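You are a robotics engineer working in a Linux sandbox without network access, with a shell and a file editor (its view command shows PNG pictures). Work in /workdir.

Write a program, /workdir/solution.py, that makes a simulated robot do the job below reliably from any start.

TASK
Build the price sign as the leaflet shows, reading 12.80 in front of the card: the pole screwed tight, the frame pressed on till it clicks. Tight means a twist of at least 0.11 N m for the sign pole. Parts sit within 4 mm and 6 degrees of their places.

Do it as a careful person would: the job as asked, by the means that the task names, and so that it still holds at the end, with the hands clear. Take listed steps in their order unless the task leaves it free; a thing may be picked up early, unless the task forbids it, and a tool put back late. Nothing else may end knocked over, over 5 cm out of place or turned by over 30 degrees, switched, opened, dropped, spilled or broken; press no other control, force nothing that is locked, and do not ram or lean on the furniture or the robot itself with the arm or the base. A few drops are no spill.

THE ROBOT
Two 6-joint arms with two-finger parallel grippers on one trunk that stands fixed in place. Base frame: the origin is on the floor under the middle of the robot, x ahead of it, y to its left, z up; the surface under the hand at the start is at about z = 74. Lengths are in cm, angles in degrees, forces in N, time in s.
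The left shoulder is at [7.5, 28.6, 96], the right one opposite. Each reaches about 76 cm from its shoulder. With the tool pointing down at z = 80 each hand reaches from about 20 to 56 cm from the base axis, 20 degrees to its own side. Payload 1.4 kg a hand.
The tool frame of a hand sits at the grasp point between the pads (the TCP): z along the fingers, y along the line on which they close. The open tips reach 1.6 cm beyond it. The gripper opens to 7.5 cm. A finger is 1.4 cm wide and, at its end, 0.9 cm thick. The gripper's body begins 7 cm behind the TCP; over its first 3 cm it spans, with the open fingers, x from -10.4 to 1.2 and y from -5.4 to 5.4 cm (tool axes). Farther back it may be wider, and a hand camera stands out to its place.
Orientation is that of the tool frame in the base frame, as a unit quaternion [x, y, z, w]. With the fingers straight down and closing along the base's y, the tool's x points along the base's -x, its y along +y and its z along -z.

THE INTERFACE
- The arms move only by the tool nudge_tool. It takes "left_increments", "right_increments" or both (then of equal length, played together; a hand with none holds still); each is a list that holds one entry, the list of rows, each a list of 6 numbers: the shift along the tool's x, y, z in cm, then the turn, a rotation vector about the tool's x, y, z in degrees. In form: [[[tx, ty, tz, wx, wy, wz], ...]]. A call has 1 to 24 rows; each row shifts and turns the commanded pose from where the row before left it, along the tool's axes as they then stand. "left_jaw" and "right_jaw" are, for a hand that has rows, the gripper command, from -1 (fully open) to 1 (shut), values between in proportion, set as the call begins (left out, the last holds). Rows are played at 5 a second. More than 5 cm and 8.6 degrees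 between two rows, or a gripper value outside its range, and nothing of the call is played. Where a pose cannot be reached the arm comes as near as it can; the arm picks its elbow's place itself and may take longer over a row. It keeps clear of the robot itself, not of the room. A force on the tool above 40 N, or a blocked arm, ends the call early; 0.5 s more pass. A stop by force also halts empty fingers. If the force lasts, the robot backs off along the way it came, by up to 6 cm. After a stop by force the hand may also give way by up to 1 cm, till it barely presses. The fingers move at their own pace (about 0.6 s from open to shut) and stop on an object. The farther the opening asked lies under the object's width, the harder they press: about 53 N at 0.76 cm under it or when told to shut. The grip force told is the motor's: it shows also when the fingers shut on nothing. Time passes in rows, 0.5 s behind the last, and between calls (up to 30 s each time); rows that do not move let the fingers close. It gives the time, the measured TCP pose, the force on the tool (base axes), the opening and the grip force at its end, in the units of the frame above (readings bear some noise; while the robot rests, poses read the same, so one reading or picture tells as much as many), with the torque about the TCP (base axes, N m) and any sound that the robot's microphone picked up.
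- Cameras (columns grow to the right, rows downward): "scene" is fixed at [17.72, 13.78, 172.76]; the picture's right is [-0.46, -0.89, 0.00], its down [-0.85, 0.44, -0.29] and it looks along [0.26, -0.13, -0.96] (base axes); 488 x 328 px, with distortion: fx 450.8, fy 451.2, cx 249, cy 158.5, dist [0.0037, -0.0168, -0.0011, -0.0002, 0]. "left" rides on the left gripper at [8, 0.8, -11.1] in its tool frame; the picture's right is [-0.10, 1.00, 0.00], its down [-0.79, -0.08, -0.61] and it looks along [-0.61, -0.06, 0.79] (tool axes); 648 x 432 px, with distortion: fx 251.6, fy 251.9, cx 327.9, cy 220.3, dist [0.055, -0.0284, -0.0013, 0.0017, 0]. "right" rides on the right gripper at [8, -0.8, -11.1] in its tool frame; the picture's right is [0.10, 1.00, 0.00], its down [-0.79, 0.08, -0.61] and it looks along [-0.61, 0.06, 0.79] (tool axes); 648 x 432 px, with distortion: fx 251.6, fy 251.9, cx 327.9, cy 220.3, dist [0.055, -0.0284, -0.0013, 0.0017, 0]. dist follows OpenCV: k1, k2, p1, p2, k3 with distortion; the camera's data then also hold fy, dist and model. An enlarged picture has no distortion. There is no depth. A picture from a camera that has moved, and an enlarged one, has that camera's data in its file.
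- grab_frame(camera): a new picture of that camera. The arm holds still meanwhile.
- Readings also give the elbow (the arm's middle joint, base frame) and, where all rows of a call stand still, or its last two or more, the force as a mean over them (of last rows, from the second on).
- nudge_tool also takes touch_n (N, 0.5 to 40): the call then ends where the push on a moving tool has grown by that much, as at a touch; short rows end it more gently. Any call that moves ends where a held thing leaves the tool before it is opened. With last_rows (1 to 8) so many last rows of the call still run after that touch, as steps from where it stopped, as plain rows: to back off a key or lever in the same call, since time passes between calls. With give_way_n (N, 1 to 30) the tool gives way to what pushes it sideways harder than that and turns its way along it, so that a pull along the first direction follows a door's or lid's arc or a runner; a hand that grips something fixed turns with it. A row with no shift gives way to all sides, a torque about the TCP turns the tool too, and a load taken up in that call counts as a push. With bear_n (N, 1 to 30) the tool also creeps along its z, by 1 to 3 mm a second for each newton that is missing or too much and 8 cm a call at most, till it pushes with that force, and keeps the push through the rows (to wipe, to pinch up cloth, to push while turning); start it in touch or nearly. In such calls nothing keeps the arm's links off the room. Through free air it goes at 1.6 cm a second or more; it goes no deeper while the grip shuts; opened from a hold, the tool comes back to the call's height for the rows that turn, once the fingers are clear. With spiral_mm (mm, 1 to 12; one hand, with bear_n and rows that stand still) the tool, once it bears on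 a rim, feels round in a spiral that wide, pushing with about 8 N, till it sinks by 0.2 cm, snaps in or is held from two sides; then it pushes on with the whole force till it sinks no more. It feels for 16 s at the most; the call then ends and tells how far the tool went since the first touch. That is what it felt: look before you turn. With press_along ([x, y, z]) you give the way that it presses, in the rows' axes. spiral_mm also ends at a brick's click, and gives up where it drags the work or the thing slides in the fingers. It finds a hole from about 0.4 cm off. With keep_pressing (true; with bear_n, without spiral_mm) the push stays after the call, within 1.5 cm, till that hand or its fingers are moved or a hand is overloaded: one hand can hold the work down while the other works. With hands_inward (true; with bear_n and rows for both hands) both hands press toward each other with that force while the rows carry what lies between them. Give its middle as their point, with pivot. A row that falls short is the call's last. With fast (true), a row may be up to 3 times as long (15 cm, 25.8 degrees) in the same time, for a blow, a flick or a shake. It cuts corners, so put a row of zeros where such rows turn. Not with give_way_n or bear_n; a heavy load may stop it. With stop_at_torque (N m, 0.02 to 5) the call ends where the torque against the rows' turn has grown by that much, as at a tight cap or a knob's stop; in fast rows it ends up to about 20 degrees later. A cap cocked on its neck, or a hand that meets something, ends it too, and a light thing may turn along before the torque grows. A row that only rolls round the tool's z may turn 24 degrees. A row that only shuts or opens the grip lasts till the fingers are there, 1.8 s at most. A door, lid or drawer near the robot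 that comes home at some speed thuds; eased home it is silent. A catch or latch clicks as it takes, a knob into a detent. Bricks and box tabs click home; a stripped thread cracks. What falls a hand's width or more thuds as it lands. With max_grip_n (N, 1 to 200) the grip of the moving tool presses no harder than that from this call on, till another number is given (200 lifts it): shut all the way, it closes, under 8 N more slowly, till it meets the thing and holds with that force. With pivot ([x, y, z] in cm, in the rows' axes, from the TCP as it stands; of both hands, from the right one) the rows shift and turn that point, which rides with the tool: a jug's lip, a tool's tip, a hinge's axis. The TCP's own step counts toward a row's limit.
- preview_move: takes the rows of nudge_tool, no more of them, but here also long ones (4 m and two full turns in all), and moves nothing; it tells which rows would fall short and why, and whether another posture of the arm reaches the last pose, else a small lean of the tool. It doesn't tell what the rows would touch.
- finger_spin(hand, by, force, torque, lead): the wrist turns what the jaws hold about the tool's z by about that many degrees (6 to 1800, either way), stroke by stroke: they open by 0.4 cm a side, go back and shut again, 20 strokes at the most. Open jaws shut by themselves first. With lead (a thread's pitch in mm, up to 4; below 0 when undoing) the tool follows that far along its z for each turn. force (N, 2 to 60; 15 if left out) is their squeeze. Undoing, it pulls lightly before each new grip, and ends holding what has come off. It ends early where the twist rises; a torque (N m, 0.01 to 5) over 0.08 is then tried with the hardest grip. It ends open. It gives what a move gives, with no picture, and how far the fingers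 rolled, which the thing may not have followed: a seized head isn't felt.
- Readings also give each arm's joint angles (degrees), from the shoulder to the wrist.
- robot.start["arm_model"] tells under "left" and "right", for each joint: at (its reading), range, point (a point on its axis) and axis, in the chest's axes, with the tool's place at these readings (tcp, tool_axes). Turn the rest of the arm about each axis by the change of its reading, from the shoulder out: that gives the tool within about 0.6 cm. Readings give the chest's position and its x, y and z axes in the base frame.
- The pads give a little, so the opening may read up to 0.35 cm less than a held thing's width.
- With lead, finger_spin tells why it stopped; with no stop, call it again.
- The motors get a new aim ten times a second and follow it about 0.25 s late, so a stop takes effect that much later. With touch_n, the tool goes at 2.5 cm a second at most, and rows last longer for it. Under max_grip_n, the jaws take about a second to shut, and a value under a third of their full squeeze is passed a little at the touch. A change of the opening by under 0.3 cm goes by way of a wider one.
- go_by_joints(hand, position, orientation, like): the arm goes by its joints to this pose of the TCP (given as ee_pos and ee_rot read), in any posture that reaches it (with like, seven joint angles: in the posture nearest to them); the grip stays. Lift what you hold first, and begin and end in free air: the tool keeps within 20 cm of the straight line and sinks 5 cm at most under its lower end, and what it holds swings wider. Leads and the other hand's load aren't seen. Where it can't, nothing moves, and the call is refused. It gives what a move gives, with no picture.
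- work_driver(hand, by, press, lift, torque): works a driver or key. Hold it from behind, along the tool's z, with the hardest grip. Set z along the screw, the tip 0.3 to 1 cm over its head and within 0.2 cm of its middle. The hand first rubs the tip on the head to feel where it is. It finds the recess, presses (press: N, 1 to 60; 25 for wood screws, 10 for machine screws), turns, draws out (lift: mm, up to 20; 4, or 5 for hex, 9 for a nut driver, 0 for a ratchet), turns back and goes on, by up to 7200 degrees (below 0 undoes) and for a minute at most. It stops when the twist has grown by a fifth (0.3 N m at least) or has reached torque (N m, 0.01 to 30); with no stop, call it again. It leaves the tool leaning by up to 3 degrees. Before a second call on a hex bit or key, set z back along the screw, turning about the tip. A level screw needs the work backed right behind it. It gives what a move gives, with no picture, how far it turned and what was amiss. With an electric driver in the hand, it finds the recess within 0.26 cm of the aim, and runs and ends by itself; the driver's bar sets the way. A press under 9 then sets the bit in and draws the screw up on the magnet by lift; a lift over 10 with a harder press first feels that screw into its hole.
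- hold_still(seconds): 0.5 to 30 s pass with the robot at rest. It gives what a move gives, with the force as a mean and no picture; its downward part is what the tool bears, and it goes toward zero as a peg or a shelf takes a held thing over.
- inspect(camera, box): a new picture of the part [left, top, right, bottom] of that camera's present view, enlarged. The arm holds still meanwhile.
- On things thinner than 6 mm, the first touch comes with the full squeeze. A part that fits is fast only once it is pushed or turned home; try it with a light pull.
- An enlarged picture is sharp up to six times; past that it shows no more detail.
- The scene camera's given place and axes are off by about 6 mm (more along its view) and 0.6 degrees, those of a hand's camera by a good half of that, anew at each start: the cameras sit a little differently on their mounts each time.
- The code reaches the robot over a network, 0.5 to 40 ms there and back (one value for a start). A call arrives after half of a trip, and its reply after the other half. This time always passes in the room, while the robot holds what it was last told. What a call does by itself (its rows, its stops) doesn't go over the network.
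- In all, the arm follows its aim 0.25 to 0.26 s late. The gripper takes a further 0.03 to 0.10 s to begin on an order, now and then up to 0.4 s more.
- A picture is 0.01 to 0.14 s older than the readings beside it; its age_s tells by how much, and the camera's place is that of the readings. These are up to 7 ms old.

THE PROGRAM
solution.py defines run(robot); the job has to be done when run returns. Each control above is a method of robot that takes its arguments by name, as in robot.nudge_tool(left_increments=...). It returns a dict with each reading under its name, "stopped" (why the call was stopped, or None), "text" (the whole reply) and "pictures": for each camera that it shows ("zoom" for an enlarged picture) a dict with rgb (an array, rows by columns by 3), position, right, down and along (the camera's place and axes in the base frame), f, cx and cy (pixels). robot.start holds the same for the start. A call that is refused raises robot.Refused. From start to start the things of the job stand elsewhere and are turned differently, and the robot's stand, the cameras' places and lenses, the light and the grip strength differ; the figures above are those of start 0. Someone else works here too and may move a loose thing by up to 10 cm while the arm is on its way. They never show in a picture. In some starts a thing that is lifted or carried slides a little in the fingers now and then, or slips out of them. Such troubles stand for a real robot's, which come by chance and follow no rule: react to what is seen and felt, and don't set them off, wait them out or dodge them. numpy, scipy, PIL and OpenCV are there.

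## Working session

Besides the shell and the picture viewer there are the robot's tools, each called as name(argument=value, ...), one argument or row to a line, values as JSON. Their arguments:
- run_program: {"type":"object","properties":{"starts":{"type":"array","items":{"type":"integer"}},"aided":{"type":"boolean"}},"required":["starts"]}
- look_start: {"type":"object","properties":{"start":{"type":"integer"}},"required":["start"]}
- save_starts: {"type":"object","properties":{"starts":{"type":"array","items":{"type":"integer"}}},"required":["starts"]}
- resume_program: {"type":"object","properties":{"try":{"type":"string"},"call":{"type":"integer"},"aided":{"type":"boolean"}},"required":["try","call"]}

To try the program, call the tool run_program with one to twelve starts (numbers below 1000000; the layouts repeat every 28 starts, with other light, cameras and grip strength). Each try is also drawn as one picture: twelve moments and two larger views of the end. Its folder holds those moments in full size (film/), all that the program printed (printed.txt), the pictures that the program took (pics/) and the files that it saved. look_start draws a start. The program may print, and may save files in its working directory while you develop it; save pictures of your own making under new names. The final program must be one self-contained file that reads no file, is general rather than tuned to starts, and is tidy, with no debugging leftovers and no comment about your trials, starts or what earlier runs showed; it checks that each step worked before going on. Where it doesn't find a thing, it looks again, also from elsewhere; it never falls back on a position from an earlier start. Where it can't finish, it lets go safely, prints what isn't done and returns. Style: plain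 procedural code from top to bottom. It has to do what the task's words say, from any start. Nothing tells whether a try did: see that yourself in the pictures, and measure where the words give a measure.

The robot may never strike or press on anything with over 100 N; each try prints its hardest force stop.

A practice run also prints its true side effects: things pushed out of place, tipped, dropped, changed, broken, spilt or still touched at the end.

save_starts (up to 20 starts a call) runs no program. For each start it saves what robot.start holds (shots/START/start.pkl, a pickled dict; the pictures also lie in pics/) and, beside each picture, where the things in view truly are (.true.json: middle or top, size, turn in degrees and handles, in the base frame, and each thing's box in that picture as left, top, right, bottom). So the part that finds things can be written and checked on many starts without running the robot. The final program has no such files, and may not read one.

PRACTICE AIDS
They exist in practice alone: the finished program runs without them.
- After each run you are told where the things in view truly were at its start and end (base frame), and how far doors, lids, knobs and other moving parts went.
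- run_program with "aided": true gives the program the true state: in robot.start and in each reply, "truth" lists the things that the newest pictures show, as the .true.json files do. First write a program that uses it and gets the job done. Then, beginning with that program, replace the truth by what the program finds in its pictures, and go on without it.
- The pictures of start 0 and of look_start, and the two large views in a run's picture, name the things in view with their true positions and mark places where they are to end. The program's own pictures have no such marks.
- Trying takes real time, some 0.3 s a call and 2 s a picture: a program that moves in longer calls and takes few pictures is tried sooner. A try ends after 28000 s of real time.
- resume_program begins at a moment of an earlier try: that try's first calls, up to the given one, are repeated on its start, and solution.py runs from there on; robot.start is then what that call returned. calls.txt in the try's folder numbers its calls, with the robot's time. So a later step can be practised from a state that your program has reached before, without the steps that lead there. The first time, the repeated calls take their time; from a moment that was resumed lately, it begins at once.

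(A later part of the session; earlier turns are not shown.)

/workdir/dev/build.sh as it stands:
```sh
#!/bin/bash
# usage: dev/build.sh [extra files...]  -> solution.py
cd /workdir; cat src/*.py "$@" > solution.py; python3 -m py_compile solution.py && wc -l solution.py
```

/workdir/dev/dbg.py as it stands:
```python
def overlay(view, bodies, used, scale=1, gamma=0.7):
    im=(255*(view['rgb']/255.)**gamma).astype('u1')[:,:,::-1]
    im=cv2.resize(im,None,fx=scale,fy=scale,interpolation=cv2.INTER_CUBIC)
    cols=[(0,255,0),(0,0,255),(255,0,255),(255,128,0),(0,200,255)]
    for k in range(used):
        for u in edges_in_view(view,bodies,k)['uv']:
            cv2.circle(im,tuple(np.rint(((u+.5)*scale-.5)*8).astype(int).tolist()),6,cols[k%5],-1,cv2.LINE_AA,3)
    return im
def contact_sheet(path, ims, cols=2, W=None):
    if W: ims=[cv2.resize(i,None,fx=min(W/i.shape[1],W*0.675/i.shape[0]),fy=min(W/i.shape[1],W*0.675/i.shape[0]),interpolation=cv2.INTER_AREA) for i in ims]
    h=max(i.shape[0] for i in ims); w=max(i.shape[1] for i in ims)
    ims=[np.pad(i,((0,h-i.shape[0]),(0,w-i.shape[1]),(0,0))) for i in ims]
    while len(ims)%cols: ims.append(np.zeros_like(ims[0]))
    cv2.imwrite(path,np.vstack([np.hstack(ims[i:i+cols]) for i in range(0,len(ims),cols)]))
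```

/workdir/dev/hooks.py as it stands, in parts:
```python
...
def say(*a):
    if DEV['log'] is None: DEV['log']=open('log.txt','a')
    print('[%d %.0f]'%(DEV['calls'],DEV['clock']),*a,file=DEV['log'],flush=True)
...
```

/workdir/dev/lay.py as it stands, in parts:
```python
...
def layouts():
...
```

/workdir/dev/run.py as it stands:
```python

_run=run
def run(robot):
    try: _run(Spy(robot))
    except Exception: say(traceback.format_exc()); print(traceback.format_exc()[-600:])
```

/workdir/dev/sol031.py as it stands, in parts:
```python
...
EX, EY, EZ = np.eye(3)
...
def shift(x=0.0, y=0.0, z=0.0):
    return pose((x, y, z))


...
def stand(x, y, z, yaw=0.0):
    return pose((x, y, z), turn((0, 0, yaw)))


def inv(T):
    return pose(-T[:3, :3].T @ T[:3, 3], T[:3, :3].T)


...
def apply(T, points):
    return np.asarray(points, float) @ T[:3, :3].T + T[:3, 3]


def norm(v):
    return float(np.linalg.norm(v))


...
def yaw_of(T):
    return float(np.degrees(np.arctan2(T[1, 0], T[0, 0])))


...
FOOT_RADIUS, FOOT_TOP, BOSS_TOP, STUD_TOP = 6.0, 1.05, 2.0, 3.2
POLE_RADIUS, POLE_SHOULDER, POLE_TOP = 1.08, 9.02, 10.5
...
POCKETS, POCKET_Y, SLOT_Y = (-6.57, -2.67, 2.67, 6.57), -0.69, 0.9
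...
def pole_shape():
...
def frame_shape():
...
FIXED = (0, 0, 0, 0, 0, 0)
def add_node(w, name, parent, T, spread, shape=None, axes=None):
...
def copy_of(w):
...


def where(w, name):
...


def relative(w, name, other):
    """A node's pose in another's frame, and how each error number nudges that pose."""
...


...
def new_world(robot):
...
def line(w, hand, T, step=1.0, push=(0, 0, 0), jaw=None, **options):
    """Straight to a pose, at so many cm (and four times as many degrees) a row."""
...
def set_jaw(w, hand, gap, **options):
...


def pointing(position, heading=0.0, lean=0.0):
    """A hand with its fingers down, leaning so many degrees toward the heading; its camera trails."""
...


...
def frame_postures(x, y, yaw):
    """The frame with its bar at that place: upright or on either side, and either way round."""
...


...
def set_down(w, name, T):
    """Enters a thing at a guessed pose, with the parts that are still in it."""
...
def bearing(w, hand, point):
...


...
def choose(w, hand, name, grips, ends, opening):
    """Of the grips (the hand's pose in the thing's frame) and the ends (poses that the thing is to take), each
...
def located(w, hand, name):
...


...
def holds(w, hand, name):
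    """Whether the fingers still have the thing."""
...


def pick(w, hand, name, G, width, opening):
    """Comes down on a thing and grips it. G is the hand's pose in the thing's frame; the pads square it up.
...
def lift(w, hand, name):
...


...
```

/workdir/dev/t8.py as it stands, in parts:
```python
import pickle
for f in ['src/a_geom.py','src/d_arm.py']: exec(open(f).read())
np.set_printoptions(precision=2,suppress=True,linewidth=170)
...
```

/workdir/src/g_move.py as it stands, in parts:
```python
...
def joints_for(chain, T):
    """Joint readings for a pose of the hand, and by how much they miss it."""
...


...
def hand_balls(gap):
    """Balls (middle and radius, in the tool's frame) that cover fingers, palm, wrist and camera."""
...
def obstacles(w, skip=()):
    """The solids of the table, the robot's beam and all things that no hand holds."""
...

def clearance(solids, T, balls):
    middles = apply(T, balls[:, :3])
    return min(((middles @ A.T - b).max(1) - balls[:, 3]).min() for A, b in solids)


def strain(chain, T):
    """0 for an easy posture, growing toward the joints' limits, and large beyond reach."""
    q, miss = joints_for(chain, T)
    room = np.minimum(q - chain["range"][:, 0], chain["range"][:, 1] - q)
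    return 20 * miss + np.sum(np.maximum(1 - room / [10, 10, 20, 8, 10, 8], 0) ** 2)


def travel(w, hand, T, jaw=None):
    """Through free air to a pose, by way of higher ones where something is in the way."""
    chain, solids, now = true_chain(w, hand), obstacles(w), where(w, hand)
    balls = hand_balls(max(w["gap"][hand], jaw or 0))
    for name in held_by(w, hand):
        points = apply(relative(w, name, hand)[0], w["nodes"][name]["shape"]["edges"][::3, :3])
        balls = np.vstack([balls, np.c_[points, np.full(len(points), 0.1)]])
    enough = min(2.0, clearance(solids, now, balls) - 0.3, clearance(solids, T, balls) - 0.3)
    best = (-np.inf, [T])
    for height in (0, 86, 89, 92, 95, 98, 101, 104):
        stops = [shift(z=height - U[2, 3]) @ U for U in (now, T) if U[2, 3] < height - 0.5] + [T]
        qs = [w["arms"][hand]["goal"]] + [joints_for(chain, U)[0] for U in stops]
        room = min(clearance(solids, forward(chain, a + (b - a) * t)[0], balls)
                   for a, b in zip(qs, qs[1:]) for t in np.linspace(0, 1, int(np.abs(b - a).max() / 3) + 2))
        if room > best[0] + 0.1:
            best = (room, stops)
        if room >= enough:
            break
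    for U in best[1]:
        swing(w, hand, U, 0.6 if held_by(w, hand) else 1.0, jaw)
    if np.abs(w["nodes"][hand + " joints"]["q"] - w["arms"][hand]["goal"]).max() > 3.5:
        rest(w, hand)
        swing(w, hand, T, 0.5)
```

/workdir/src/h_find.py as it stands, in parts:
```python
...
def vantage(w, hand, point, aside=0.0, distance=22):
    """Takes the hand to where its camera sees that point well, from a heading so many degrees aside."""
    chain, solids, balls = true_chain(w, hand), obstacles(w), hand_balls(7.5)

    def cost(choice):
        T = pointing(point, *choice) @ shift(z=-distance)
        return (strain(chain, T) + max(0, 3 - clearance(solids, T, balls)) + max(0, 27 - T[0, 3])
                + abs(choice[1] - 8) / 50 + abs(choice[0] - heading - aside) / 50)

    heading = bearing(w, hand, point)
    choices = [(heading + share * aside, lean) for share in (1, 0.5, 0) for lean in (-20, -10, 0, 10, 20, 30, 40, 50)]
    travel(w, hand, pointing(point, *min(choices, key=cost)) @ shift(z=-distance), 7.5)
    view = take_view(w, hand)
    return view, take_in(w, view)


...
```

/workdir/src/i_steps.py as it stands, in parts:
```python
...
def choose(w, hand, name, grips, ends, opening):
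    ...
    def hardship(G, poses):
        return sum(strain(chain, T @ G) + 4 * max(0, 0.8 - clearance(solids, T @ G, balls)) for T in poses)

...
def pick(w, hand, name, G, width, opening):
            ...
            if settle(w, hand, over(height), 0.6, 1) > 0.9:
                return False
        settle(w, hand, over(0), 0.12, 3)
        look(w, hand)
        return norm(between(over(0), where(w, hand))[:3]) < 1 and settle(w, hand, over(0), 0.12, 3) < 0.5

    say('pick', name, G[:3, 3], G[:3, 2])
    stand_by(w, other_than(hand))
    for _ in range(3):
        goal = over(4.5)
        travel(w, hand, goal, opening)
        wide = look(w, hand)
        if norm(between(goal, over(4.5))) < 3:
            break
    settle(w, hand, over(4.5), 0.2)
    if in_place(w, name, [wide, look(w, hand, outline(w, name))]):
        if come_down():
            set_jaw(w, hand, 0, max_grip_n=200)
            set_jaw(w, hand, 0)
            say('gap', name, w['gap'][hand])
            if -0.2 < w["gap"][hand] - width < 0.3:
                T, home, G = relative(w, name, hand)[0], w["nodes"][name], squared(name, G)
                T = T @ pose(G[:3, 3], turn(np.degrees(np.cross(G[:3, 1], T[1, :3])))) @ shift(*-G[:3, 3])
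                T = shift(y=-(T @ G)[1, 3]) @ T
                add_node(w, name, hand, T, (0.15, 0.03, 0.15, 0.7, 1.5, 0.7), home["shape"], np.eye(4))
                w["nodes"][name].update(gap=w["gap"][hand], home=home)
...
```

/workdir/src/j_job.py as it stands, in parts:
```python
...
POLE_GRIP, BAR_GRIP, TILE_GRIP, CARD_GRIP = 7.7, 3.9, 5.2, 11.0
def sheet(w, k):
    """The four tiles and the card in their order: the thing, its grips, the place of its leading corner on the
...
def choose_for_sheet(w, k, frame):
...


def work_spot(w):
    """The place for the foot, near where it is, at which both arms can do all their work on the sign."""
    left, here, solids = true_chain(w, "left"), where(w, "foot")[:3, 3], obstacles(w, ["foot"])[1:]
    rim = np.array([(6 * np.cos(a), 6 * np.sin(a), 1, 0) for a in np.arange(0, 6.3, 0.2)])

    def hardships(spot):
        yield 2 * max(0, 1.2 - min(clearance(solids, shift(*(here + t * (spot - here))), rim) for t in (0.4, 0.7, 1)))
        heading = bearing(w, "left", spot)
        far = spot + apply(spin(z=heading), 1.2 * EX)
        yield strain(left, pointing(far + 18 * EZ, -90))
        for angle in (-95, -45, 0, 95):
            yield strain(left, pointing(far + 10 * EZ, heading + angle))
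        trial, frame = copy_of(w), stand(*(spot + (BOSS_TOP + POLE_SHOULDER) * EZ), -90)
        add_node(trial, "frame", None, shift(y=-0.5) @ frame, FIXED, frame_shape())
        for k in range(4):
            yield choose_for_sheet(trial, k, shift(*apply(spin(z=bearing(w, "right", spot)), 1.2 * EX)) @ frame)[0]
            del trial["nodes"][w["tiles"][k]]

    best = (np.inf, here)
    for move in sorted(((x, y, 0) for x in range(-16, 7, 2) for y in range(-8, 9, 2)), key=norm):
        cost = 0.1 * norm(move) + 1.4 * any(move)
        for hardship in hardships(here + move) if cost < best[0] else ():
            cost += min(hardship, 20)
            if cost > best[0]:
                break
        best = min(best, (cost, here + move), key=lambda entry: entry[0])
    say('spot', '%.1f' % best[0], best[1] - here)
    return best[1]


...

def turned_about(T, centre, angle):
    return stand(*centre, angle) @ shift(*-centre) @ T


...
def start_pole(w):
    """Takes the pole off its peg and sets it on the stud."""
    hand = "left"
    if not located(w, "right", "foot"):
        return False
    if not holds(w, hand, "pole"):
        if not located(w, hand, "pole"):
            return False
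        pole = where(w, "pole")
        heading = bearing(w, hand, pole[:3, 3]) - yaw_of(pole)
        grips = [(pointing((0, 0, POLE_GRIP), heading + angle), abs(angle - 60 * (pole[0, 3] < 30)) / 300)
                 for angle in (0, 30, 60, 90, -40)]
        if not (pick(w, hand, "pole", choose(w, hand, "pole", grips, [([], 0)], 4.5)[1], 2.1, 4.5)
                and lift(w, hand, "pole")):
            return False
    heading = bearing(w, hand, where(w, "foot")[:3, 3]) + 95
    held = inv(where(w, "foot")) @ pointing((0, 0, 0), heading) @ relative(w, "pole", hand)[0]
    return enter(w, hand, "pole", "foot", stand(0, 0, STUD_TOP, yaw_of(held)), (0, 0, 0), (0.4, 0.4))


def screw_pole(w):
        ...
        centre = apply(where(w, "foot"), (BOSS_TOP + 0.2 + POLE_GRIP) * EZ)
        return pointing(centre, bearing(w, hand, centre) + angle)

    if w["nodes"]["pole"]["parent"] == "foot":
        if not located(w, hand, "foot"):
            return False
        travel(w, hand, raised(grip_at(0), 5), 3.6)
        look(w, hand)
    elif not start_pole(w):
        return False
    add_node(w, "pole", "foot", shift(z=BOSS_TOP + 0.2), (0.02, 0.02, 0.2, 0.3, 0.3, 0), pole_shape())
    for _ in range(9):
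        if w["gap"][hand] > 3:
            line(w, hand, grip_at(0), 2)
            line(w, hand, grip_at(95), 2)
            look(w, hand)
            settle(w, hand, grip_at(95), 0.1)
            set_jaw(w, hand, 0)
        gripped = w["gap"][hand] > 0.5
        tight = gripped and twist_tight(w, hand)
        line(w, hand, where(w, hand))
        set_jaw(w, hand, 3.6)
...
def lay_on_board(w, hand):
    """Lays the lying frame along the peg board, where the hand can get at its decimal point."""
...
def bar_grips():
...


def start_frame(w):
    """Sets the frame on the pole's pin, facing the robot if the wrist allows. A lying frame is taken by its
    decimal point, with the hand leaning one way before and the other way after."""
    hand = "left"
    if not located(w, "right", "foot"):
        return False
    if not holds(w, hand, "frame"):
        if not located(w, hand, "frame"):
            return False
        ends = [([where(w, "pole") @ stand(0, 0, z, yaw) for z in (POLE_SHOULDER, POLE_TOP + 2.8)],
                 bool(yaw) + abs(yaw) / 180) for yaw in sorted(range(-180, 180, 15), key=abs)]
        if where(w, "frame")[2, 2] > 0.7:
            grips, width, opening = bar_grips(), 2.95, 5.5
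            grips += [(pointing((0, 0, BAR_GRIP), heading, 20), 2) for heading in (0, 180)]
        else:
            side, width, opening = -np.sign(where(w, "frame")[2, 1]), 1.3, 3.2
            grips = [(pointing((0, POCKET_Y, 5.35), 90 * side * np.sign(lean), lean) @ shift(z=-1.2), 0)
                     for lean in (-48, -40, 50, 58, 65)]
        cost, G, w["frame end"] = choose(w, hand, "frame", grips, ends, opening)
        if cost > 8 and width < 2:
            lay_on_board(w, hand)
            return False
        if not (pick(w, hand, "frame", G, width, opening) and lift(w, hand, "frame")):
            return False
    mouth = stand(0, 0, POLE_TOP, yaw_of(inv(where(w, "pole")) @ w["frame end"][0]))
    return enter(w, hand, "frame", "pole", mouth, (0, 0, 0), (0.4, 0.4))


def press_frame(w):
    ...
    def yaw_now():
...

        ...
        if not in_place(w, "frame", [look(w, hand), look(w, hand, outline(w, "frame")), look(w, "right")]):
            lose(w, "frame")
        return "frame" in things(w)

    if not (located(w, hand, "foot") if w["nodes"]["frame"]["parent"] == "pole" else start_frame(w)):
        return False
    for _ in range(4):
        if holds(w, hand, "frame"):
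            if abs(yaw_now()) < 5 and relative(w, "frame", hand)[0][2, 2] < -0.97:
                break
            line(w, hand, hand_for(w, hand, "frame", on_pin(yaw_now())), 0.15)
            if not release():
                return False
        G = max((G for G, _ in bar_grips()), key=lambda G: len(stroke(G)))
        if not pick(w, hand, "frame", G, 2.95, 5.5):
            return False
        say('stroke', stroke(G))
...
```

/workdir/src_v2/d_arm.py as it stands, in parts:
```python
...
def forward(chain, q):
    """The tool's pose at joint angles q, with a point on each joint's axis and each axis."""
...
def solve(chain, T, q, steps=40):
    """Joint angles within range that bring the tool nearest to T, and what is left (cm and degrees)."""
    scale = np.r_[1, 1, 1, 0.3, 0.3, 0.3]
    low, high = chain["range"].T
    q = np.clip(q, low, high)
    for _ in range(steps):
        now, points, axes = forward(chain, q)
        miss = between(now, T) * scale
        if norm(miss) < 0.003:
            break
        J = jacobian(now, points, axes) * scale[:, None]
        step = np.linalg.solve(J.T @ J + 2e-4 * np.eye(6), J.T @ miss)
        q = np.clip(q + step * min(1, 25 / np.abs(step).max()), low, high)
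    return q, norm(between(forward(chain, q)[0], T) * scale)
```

View /workdir/dev/a.png

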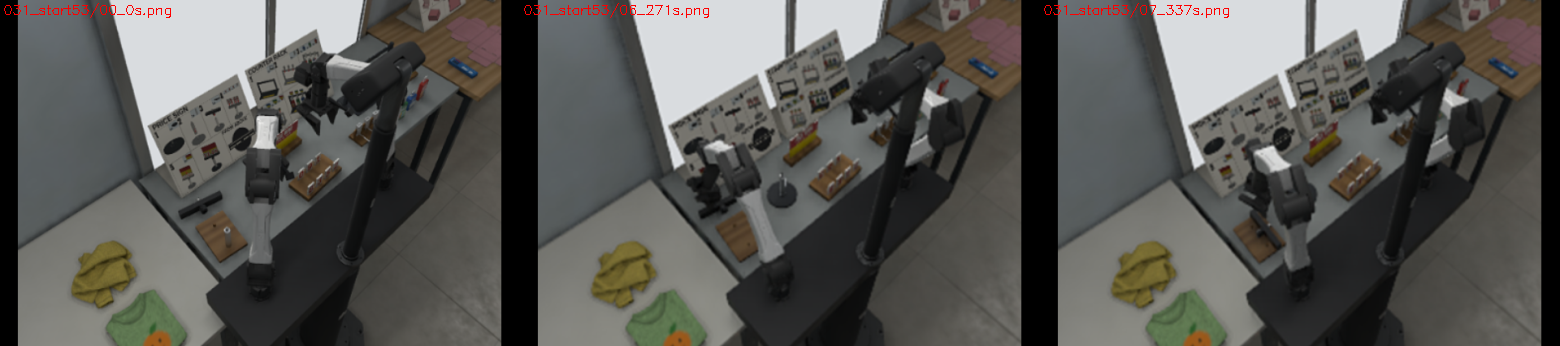

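```bash
cd /workdir; for r in 024 025 026 027 031; do for d in runs/${r}_start*; do x=$(grep -E "MOVED|FIND AGAIN|DROPPED" $d/log.txt | head -3 | sed 's/^\[\([0-9]*\) [0-9]*\]/@\1/' | tr -s ' ' | cut -c1-70 | tr '\n' ';'); [ -n "$x" ] && echo $d $x; done; done; python3 dev/ev.py 031 | cut -c1-420; sed -n 50,131p src/c_fit.py
```

```text
runs/024_start13 @128 FIND AGAIN frame frame;@370 FIND AGAIN tile 0 rack;
runs/024_start6 @393 FIND AGAIN tile 0 rack;
runs/026_start35 @160 FIND AGAIN frame frame;@213 FIND AGAIN frame foot;@230 FIND AGAIN frame foot;
runs/026_start46 @165 FIND AGAIN frame frame;@176 MOVED board [ 0.96 -0.59 0.04 0.02 0.02 179.96];
runs/027_start35 @349 FIND AGAIN tile 4 rack;
runs/027_start40 @162 FIND AGAIN frame frame;
runs/027_start42 @49 MOVED board [ 2.22 -4.05 -0. 0.01 -0.01 -165.31];
runs/027_start46 @46 FIND AGAIN foot foot;@50 MOVED foot [-1.9 0.37 -0.06 0.07 -0. -0. ];@177 FIND AGAIN frame frame;
runs/031_start42 @177 DROPPED frame {'left': 0.5, 'right': 7.5} [50.49 30.36 77.97];@177 FIND AGAIN frame frame;
runs/031_start46 @203 FIND AGAIN frame frame;@227 FIND AGAIN frame frame;
runs/031_start53 @196 FIND AGAIN frame frame;
runs/031_start54 @205 FIND AGAIN frame frame;@233 FIND AGAIN frame frame;@260 FIND AGAIN frame frame;
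42 | tw 0.47; @177 DROPPED frame {'left': 0.5, 'right': 7.5} [50.49 30.36 77.97]; @177 pressframe:FAIL; @177 FIND AGAIN frame frame; @487 grip card 0.74 0.2 0.0 0.3 -0.0 3.7 -0.1; @487 TRUE card [-0.08 -0.02 -0.47] was [-0.13 -0.09 -1.19] 0; @510 s4:FAIL; @518 grip card 0.74 0.1 -0.0 0.4 0.0 -0.0 -0.0
46 | spot -16 4; tw 0.39; @200 nudge_tool {} | STOP stopped in row 2 (left hand): the force on the to; @203 refit board 0.63 1.4 -0.3 0.0 -0.0 -0.0 -0.3; @203 FIND AGAIN frame frame; @207 refit board 0.66 -1.1 0.3 -0.0 -0.0 0.0 1.4; @217 pressframe:FAIL; @227 FIND AGAIN frame frame; @240 pressframe:FAIL; @466 s1 x2
47 | tw 0.64
48 | spot -8 0; tw 0.39
50 | spot -4 2; tw 0.33
51 | spot -8 4; tw 0.33; @375 s1 x2
52 | tw 0.32; @179 screwpole x2
53 | tw 0.42; @181 refit board 0.72 0.0 0.8 -0.0 0.0 0.0 3.3; @181 pressframe:FAIL; @196 FIND AGAIN frame frame; @222 pressframe:FAIL; @388 s0 x2; @623 s4 x2
54 | spot -14 8; tw 0.49; @199 nudge_tool {} | STOP stopped in row 4 (left hand): the arm was blocked; @205 FIND AGAIN frame frame; @219 pressframe:FAIL; @221 nudge_tool {} | STOP stopped in row 5 (left hand): the arm was blocked; @225 nudge_tool {} | STOP stopped in row 3 (left hand): the arm was blocked; @231 nudge_tool {} | STOP stopped in row 21 (left hand): the arm was blocke; @233 FIND AGAIN frame frame; @246 p
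55 | spot -4 0; tw 0.43; @205 refit board 0.73 -0.7 -0.1 -0.0 -0.0 0.0 -0.3; @211 refit board 0.73 0.8 -0.2 0.0 -0.0 0.0 0.3
    R = T[:3, :3]
    rows = shown_edges(shape, inv(T)[:3, 3])
    rows = rows[in_picture(view, apply(T, rows[:, :3]))]
    rows = rows[unhidden(apply(T, rows[:, :3]), bodies, k)]
    points = apply(T, rows[:, :3])
    uv = project(view, points)
    along = (project(view, points + 0.01 * rows[:, 3:6] @ R.T) - uv) * 100
    pace = np.linalg.norm(along, axis=1)
    normal = along[:, ::-1] * [1, -1] / np.maximum(pace, 1e-9)[:, None]
    depth = points[:, 2:]
    slope = np.c_[normal, -(normal * points[:, :2] / depth).sum(1)] * view["f"] / depth @ R
    sign = rows[:, 9] * np.sign((slope * rows[:, 6:9]).sum(1))
    weight = rows[:, 10] * np.clip(pace * depth[:, 0] / view["f"], 0, 1) * np.clip(pace / 16, 0.3, 1)
    keep = weight > 0.08
    return {"points": rows[keep, :3], "uv": uv[keep], "normal": normal[keep], "sign": sign[keep],
            "weight": weight[keep], "rate": np.c_[slope, np.radians(np.cross(rows[:, :3], slope))][keep]}


def edge_profiles(view, uv, normal, sign, reach):
    """Edge strength (0 to 1) across each sample, thinned to its peaks, and the peaks' exact places."""
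    s = np.arange(-reach - 2, reach + 3, dtype=float)
    line = uv[:, None, :] + s[None, :, None] * normal[:, None, :]
    along = normal[:, None, ::-1] * [1, -1]
    tones = sum(pixels_at(view["tones"], line + t * along) for t in (-2.4, -1.2, 0, 1.2, 2.4)) / 5
    slope = (tones[:, 2:] - tones[:, :-2]) / 2
    size = np.sqrt((slope ** 2).mean(2))
    size = np.where(slope.mean(2) * sign[:, None] < 0, 0.2 * size, size)
    left, mid, right = size[:, :-2], size[:, 1:-1], size[:, 2:]
    peak = (mid >= left) & (mid > right)
    place = s[2:-2] + np.where(peak, 0.5 * (left - right) / np.minimum(left - 2 * mid + right, -1e-9), 0)
    strength = mid ** 2 / (mid ** 2 + 0.022 ** 2) * (0.7 + 0.3 * np.minimum(mid / 0.2, 1))
    return np.where(peak, strength, 0.0), place


def fit(view, bodies, spread):
    """Lays the first bodies' edges on the picture's edges. Their nudges are spread @ z, with z expected to
    be standard normal. Gives z, its covariance, and for each of them the share of its edges found."""
    count, n = len(spread) // 6, spread.shape[1]
    spread = spread.reshape(count, 6, n)
    random = np.random.default_rng(0)
    z, cov, match, amount = np.zeros(n), np.eye(n), np.zeros(count), np.zeros(count)
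    far = None
    for stage in range(5):
        now = [(shape, nudged(T, spread[k] @ z) if k < count else T) for k, (shape, T) in enumerate(bodies)]
        found = [edges_in_view(view, now, k) for k in range(count)]
        K = np.concatenate([np.full(len(e["uv"]), k) for k, e in enumerate(found)])
        if len(K) < 6:
            break
        J = np.vstack([e["rate"] @ spread[k] for k, e in enumerate(found)])
        uv, normal, sign, W = (np.concatenate([e[key] for e in found]) for key in ("uv", "normal", "sign", "weight"))
        doubt = np.percentile(np.linalg.norm(J, axis=1), 85)
        far = int(np.clip(2.5 * doubt, 6, 70)) if far is None else max(4, int(far / 2.5))
        G, S = edge_profiles(view, uv, normal, sign, far)
        best = np.argsort(-G, axis=1)[:, :max(3, far // 3)]
        g, s = np.take_along_axis(G, best, 1), np.take_along_axis(S, best, 1)
        seeds, wide = [np.zeros(n)], max(1.2, far / 9)
        if stage == 0:
            soft = np.minimum(gaussian_filter1d(G, wide, axis=1) * wide * 2.5, 1)
            soft[:, [0, -1]] = 0
            some = random.permutation(len(J))[:400]
            steps = random.normal(size=(100 * far, n)) * random.uniform(0.2, 1.2, size=(100 * far, 1))
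            at = np.clip(np.rint(steps @ J[some].T + far), 0, 2 * far).astype(int)
            seeds += list(steps[np.argsort(-(soft[some, at] @ W[some]))[:7]])
        top = -np.inf
        for step in seeds:
            for sigma in np.r_[np.geomspace(1.5 * wide, 1.0, 8), 1.0, 1.0]:
                miss = s - (J @ step)[:, None]
                like = g * np.exp(-0.5 * (miss / sigma) ** 2)
                total = like.sum(1)
                trust = W * total / (total + 0.15) / sigma ** 2 * 0.25
                H = (J * trust[:, None]).T @ J + np.eye(n)
                step = step + np.linalg.solve(H, J.T @ (trust * (like * miss).sum(1) / (total + 1e-9)) - z - step)
            hit = (g * np.exp(-0.5 * ((s - (J @ step)[:, None]) / 1.5) ** 2)).max(1)
            worth = hit @ W - (z + step) @ (z + step)
            if worth > top:
                top, chosen, hits, information = worth, step, hit, H
        z, cov = z + chosen, np.linalg.inv(information)
        amount = np.bincount(K, W, count)
        match = np.bincount(K, W * hits, count) / np.maximum(amount, 1e-6)
        if far == 4:
            break
    return z, cov, match, amount
```

```bash
cd /workdir; cp -r src src_v3; python3 - <<'E'
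import re
def sub(f,a,b,n=1):
    s=open(f).read(); assert s.count(a)>=1,(f,a); assert n==0 or s.count(a)==n,(f,a,s.count(a)); open(f,'w').write(s.replace(a,b))
sub('src/d_arm.py','''        step = np.linalg.solve(J.T @ J + 2e-4 * np.eye(6), J.T @ miss)
        q = np.clip(q + step * min(1, 25 / np.abs(step).max()), low, high)
''','''        for _ in range(3):
            step = np.linalg.solve(J.T @ J + (2e-4 + 2e-3 * min(norm(miss), 3)) * np.eye(6), J.T @ miss)
            stuck = ((q <= low) & (step < 0)) | ((q >= high) & (step > 0))
            if not stuck.any():
                break
            J[:, stuck] = 0
        if norm(step) < 0.005:
            break
        q = np.clip(q + step * min(1, 25 / np.abs(step).max()), low, high)
''')
sub('src/g_move.py','''def clearance(solids, T, balls):
    middles = apply(T, balls[:, :3])
    return min(((middles @ A.T - b).max(1) - balls[:, 3]).min() for A, b in solids)


def strain(chain, T):
    """0 for an easy posture, growing toward the joints' limits, and large beyond reach."""
    q, miss = joints_for(chain, T)
    room = np.minimum(q - chain["range"][:, 0], chain["range"][:, 1] - q)
    return 20 * miss + np.sum(np.maximum(1 - room / [10, 10, 20, 8, 10, 8], 0) ** 2)
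''','''def clearance(solids, middles, radii):
    return min(((middles @ A.T - b).max(1) - radii).min() for A, b in solids)


def arm_clearance(solids, chain, q, balls):
    """How far the hand's balls, the wrist's outer motor and the forearm stay from the solids."""
    T, points, axes = forward(chain, q)
    outward = np.cross(axes[5], np.cross(points[4] - points[5], axes[5]))
    arm = [points[4] + 0.6 * outward] + [points[3] + t * (points[2] - points[3]) for t in (0, 0.25, 0.5)]
    return clearance(solids, np.vstack([apply(T, balls[:, :3]), arm]), np.r_[balls[:, 3], np.full(len(arm), 4.5)])


def strain(chain, T, solids=None, balls=None):
    """0 for an easy posture, growing toward the joints' limits and near the solids, and large beyond reach."""
    q, miss = joints_for(chain, T)
    room = np.minimum(q - chain["range"][:, 0], chain["range"][:, 1] - q)
    cramped = max(0, 0.8 - arm_clearance(solids, chain, q, balls)) if solids else 0
    return 40 * miss + 4 * cramped + np.sum(np.maximum(1 - room / [10, 10, 20, 8, 10, 8], 0) ** 2)
''')
sub('src/g_move.py','''    enough = min(2.0, clearance(solids, now, balls) - 0.3, clearance(solids, T, balls) - 0.3)
''','''    ends = (w["nodes"][hand + " joints"]["q"], joints_for(chain, T)[0])
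    enough = min([2.0] + [arm_clearance(solids, chain, q, balls) - 0.3 for q in ends])
''')
sub('src/g_move.py','''room = min(clearance(solids, forward(chain, a + (b - a) * t)[0], balls)''','''room = min(arm_clearance(solids, chain, a + (b - a) * t, balls)''')
sub('src/h_find.py','''obstacles(w), hand_balls(7.5)
''','''obstacles(w), hand_balls(7.5) + (0, 0, 0, 1.7)
''')
sub('src/h_find.py','''        return (strain(chain, T) + max(0, 3 - clearance(solids, T, balls)) + max(0, 27 - T[0, 3])
''','''        return (strain(chain, T, solids, balls) + max(0, 27 - T[0, 3])
''')
sub('src/i_steps.py','''        return sum(strain(chain, T @ G) + 4 * max(0, 0.8 - clearance(solids, T @ G, balls)) for T in poses)''','''        return sum(strain(chain, T @ G, solids, balls) for T in poses)''')
sub('src/j_job.py','''    rim = np.array([(6 * np.cos(a), 6 * np.sin(a), 1, 0) for a in np.arange(0, 6.3, 0.2)])
''','''    rim = np.array([(FOOT_RADIUS * np.cos(a), FOOT_RADIUS * np.sin(a), 1) for a in np.arange(0, 6.3, 0.2)])
''')
sub('src/j_job.py','''clearance(solids, shift(*(here + t * (spot - here))), rim)''','''clearance(solids, rim + here + t * (spot - here), 0)''')
E
cat dev/t35.py
```

```text
import sys; sys.path.insert(0,'dev')
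from lib import *
from lay import layouts
import lib
L=layouts()
for s,l in L.items():
    class R: start=pickle.load(open(f'shots/{s}/start.pkl','rb'))
    w=new_world(R)
    for n,k in (('foot','foot'),('board','board'),('rack','holder'),('easel','card')):
        if l.get(k) is None: break
        set_down(w,n,stand(*l[k]))
    else:
        f=l['frame']; set_down(w,'frame',stand(*f['centre'][:2],f['foot_top_z'][0],f['yaw']))
        w['tiles']=['tile 6','tile 3','tile 0','tile 4']
        t=time.time(); lib.say=lambda *a: print(s,'foot',np.array(l['foot'][:2]),*a,end=' ')
        spot=work_spot(w); dt=time.time()-t
        F=stand(*(spot+11*EZ),-90); add_node(w,'frame',None,F,FIXED,frame_shape()); out=[]
        for k in range(5):
            c,G,_=choose_for_sheet(w,k,F); out.append('%.1f/%d'%(c,round(np.degrees(np.arccos(-G[2,2])))))
            del w['nodes'][sheet(w,k)[0]]
        print('%.0fs'%dt,*out)
```

```bash
cd /workdir; cat > dev/ed.py <<'E'
def sub(f,a,b,n=1):
    f='/workdir/src/'+f
    s=open(f).read(); assert s.count(a)>=1,(f,a); assert n==0 or s.count(a)==n,(f,a,s.count(a)); open(f,'w').write(s.replace(a,b))
E
python3 - <<'E'
import sys; sys.path.insert(0,'dev')
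from ed import sub
sub('j_job.py','''                 for angle in (0, 30, 60, 90, -40)]
''','''                 for angle in (0, 30, 60, 90, -40)]
        grips += [(pointing((0, 0, POLE_GRIP), heading, lean), 1.5 + lean / 60) for lean in (20, 35)]
''')
sub('j_job.py','''    heading = bearing(w, hand, where(w, "foot")[:3, 3]) + 95
''','''    heading = bearing(w, hand, where(w, "foot")[:3, 3]) + (0 if leaning(w, hand, "pole") else 95)
''')
sub('j_job.py','''    elif not start_pole(w):
        return False
''','''    elif not start_pole(w):
        return False
    elif leaning(w, hand, "pole"):
        line(w, hand, where(w, hand))
        set_jaw(w, hand, 3.6)
''')
sub('j_job.py','''abs(yaw_now()) < 5 and relative(w, "frame", hand)[0][2, 2] < -0.97:''','''abs(yaw_now()) < 5 and not leaning(w, hand, "frame"):''')
sub('j_job.py','''def turned_about(T, centre, angle):''','''def leaning(w, hand, name):
    return relative(w, name, hand)[0][2, 2] > -0.97


def turned_about(T, centre, angle):''')
a=open('src/j_job.py').read()
i=a.index('def start_frame(w):'); j=a.index('    mouth = stand(0, 0, POLE_TOP')
a=a[:i]+'''def choose_for_frame(w, hand):
    """An upright frame is taken by its bar, or with a leaning hand by its decimal point where the bar is out of
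    reach. A lying one is taken by its decimal point, with the hand leaning one way before and the other way after."""
    def by_point(heading, lean):
        return pointing((0, POCKET_Y, 5.35), heading, lean) @ shift(z=-1.2)

    ends = [([where(w, "pole") @ stand(0, 0, z, yaw) for z in (POLE_SHOULDER, POLE_TOP + 2.8)],
             bool(yaw) + abs(yaw) / 180) for yaw in sorted(range(-180, 180, 15), key=abs)]
    if where(w, "frame")[2, 2] < 0.7:
        heading = -90 * np.sign(where(w, "frame")[2, 1])
        grips = [(by_point(heading * np.sign(lean), lean), 0) for lean in (-48, -40, 50, 58, 65)]
        return choose(w, hand, "frame", grips, ends, 3.2)
    grips = bar_grips() + [(pointing((0, 0, BAR_GRIP), heading, 20), 2) for heading in (0, 180)]
    grips += [(by_point(heading, lean), 2 + lean / 100) for heading in (90, -90) for lean in (22, 35, 48)]
    return choose(w, hand, "frame", grips, ends, 5.5)


def start_frame(w):
    """Sets the frame on the pole's pin, facing the robot if the wrist allows."""
    hand = "left"
    if not located(w, "right", "foot"):
        return False
    if not holds(w, hand, "frame"):
        if not located(w, hand, "frame"):
            return False
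        cost, G, w["frame end"] = choose_for_frame(w, hand)
        if cost > 8 and where(w, "frame")[2, 2] < 0.7:
            lay_on_board(w, hand)
            return False
        width, opening = (1.3, 3.2) if abs(G[0, 1]) > 0.7 else (2.95, 5.5)
        if not (pick(w, hand, "frame", G, width, opening) and lift(w, hand, "frame")):
            return False
'''+a[j:]
open('src/j_job.py','w').write(a)
E
cat dev/lay.py | head -30; cat > dev/t42.py <<'E'
import sys; sys.path.insert(0,'dev')
from lib import *
from lay import layouts
import lib
from multiprocessing import Pool
L=layouts()
def one(s):
    l=L[s]
    class R: start=pickle.load(open(f'shots/{s}/start.pkl','rb'))
    w=new_world(R)
    for n,k in (('foot','foot'),('board','board'),('rack','holder'),('easel','card')):
        if l.get(k) is None: return ''
        set_down(w,n,stand(*l[k]))
    f=l['frame']; lying=s%28 in (2,6,13,22,25)
    set_down(w,'frame',stand(*f['centre'][:2],f['foot_top_z'][0],f['yaw']) if not lying else frame_postures(*f['centre'][:2],f['yaw'])[2])
    w['tiles']=['tile 6','tile 3','tile 0','tile 4']
    lib.say=lambda *a: None
    t=time.time(); here=where(w,'foot')[:3,3]; spot=work_spot(w); out=['%d'%s,'%.0fs'%(time.time()-t),str((spot-here)[:2].round().astype(int).tolist())]
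    set_down(w,'foot',stand(*spot,-90)); add_node(w,'pole','foot',shift(z=2),FIXED,pole_shape())
    out.append(('L' if lying else 'U')+'(%.0f,%.0f,%.0f)'%(*f['centre'][:2],f['yaw']))
    for dx in (0,5):
        v=copy_of(w); v['nodes']['frame']['pose']=shift(dx)@v['nodes']['frame']['pose']
        c,G,e=choose_for_frame(v,'left'); out.append('%.1f %s%d y%d'%(c,'S' if abs(G[0,1])>.7 else 'B',round(np.degrees(np.arccos(-G[2,2]))),round(yaw_of(inv(where(v,'pole'))@e[0]))))
    F=stand(*(spot+11*EZ),-90); add_node(w,'frame',None,F,FIXED,frame_shape()); out.append('|')
    for k in range(5):
        c,G,_=choose_for_sheet(w,k,F); out.append('%.1f/%d'%(c,round(np.degrees(np.arccos(-G[2,2])))))
        del w['nodes'][sheet(w,k)[0]]
    return ' '.join(out)
print('\n'.join(x for x in Pool(4).map(one,list(L)) if x))
E
nproc; time OMP_NUM_THREADS=1 python3 dev/t42.py
```

```text
import json,glob,pickle,numpy as np
def layouts():
    out={}
    for s in sorted(int(x.split('/')[3]) for x in glob.glob('/workdir/shots/*/start.pkl')):
        th={}
        for c in ['scene','left','right']:
            for t in json.load(open(f'/workdir/shots/{s}/pics/000_{c}.true.json'))['things']: th[t['name']]=t
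        d={}
        a,b=np.array(th['number eight tile']['centre']),np.array(th['number one tile']['centre']); yaw=th['number one tile']['yaw']
        Y=np.array([-np.sin(np.radians(yaw)),np.cos(np.radians(yaw)),0]); X=np.array([Y[1],-Y[0],0])
        c=(a+b)/2+1.3*X; d['holder']=(c[0],c[1],74,yaw)
        t=th['rice wine card']; d['card']=(*t['centre'][:2],74,t['yaw'])
        t=th['sign pole']; d['pole']=(*t['centre'][:2],75.2,t['yaw']); a=np.radians(t['yaw']); d['board']=(t['centre'][0]-5*np.sin(a),t['centre'][1]+5*np.cos(a),74,t['yaw'])
        d['frame']=th['number frame']
        if 'sign foot' in th: f=th['sign foot']['centre'][:2]
        elif 'chalk box' in th: f=np.array(th['chalk box']['centre'][:2])+[10.5,74]
        else: f={12:(38.1,.5),27:(48.1,10.5)}[s]
        d['foot']=(f[0],f[1],74,-90); out[s]=d
    return out
2
0 30s [-2, 2] U(50,28,111) 0.2 B0 y0 0.3 B0 y0 | 0.1/37 0.2/37 0.3/37 0.1/30 0.0/40
1 15s [0, 0] U(36,27,140) 2.2 B0 y-30 2.2 B0 y-30 | 0.1/30 0.3/22 1.0/37 0.2/37 0.2/40
2 2s [0, 0] L(43,30,135) 3.1 S65 y90 168.8 S65 y90 | 0.1/37 0.1/30 0.1/30 0.1/30 0.1/40
3 31s [-10, 2] U(57,27,-127) 2.4 S22 y0 2.4 S35 y0 | 0.3/52 0.2/37 0.2/37 0.2/22 0.1/40
4 17s [0, 0] U(40,31,-96) 0.1 B0 y0 0.1 B0 y0 | 0.9/45 0.1/30 0.1/22 0.1/30 0.1/40
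6 28s [-14, 0] L(57,20,-170) 7.5 S65 y75 6.8 S40 y75 | 0.1/37 0.1/30 0.2/22 0.1/37 3.1/60
7 14s [-10, 4] U(51,18,-10) 0.3 B0 y0 2.1 B20 y0 | 0.1/30 0.1/30 0.0/30 0.1/37 2.6/60
8 21s [-4, 4] U(45,11,-43) 0.2 B0 y0 2.1 B20 y0 | 0.1/37 0.0/30 0.1/37 0.1/22 0.1/40
9 50s [0, 2] U(46,29,-104) 0.2 B0 y0 0.2 B0 y0 | 0.3/45 0.2/37 0.1/30 0.1/30 0.0/40
10 23s [0, 0] U(42,18,-112) 0.1 B0 y0 0.1 B0 y0 | 1.9/22 0.3/22 0.1/37 0.1/30 0.2/40
11 33s [2, 0] U(50,29,-96) 0.3 B0 y0 0.1 B0 y0 | 0.2/45 0.2/37 0.1/30 0.2/45 0.1/50
12 38s [-2, 0] U(53,14,80) 0.4 B0 y0 3.6 S22 y60 | 0.1/37 0.2/22 0.1/30 0.2/30 0.2/40
13 34s [-2, 4] L(58,34,-84) 2.9 S48 y75 2.9 S48 y75 | 0.5/52 0.3/45 0.2/37 0.2/30 0.1/40
14 1s [0, 0] U(51,31,57) 0.3 B0 y0 2.1 B20 y0 | 0.3/45 0.2/45 0.3/37 0.1/37 0.2/40
15 50s [-14, 2] U(54,28,-92) 0.2 B0 y0 2.3 S22 y0 | 1.0/52 0.1/37 0.1/37 0.2/30 0.1/40
16 61s [-8, 4] U(49,39,-71) 0.1 B0 y0 0.1 B0 y0 | 0.4/52 0.4/45 0.1/30 0.0/30 0.1/50
17 14s [0, 0] U(34,24,151) 2.2 B0 y-30 2.4 B0 y-30 | 0.1/30 0.1/30 0.1/37 0.1/30 1.0/40
18 51s [-16, 4] U(60,32,-119) 2.4 S22 y0 2.5 S35 y0 | 0.5/52 0.2/45 0.3/37 0.0/30 0.1/40
19 1s [0, 0] U(46,26,-26) 0.1 B0 y0 0.2 B0 y0 | 0.1/37 0.2/22 0.1/30 0.1/30 0.1/40
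20 33s [-6, 4] U(52,22,-122) 0.2 B0 y0 0.2 B0 y0 | 0.2/45 0.2/37 0.1/37 0.1/30 0.2/50
21 2s [0, 0] U(32,17,-90) 0.1 B0 y0 0.1 B0 y0 | 0.0/30 0.2/30 0.1/30 0.3/37 0.2/40
22 17s [-2, 2] L(48,14,115) 237.3 S65 y75 473.1 S65 y75 | 0.1/30 0.1/37 0.2/30 0.1/30 0.0/40
23 28s [-12, 0] U(53,26,-69) 0.2 B0 y0 2.2 B20 y0 | 0.1/30 0.2/37 0.1/30 0.1/22 1.8/50
24 0s [0, 0] U(34,26,-52) 0.1 B0 y0 0.0 B0 y0 | 0.1/30 0.1/37 0.1/22 0.2/37 0.1/50
25 20s [0, 2] L(49,22,-101) 2.8 S48 y60 2.7 S48 y60 | 0.1/30 0.1/30 0.1/30 0.1/22 0.1/40
26 11s [-10, 8] U(60,14,-88) 2.4 S22 y0 2.4 S35 y0 | 0.1/30 0.3/22 0.1/22 0.1/30 2.8/60
27 22s [-6, 2] U(54,27,29) 0.4 B0 y0 2.2 B20 y0 | 0.3/52 0.3/45 0.2/37 0.1/30 0.2/50
33 10s [2, 2] U(32,23,-125) 0.1 B0 y0 0.0 B0 y0 | 0.1/30 0.1/30 0.0/30 0.2/37 0.1/40
real	3m10.757s
user	6m9.809s
sys	0m0.547s
```

```bash
cd /workdir
cat > dev/force1.py <<'E'

_choose=choose
def choose(w,hand,name,grips,ends,opening):
    if name=='pole' and int(abs(w['robot'].start['left_force'][0])*10)%3==0:
        say('FORCED leaning pole'); grips=grips[5+int(abs(w['robot'].start['left_force'][1])*10)%2:]
    return _choose(w,hand,name,grips,ends,opening)
E
dev/build.sh dev/hooks.py dev/force1.py dev/run.py
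```

```text
1787 solution.py
```

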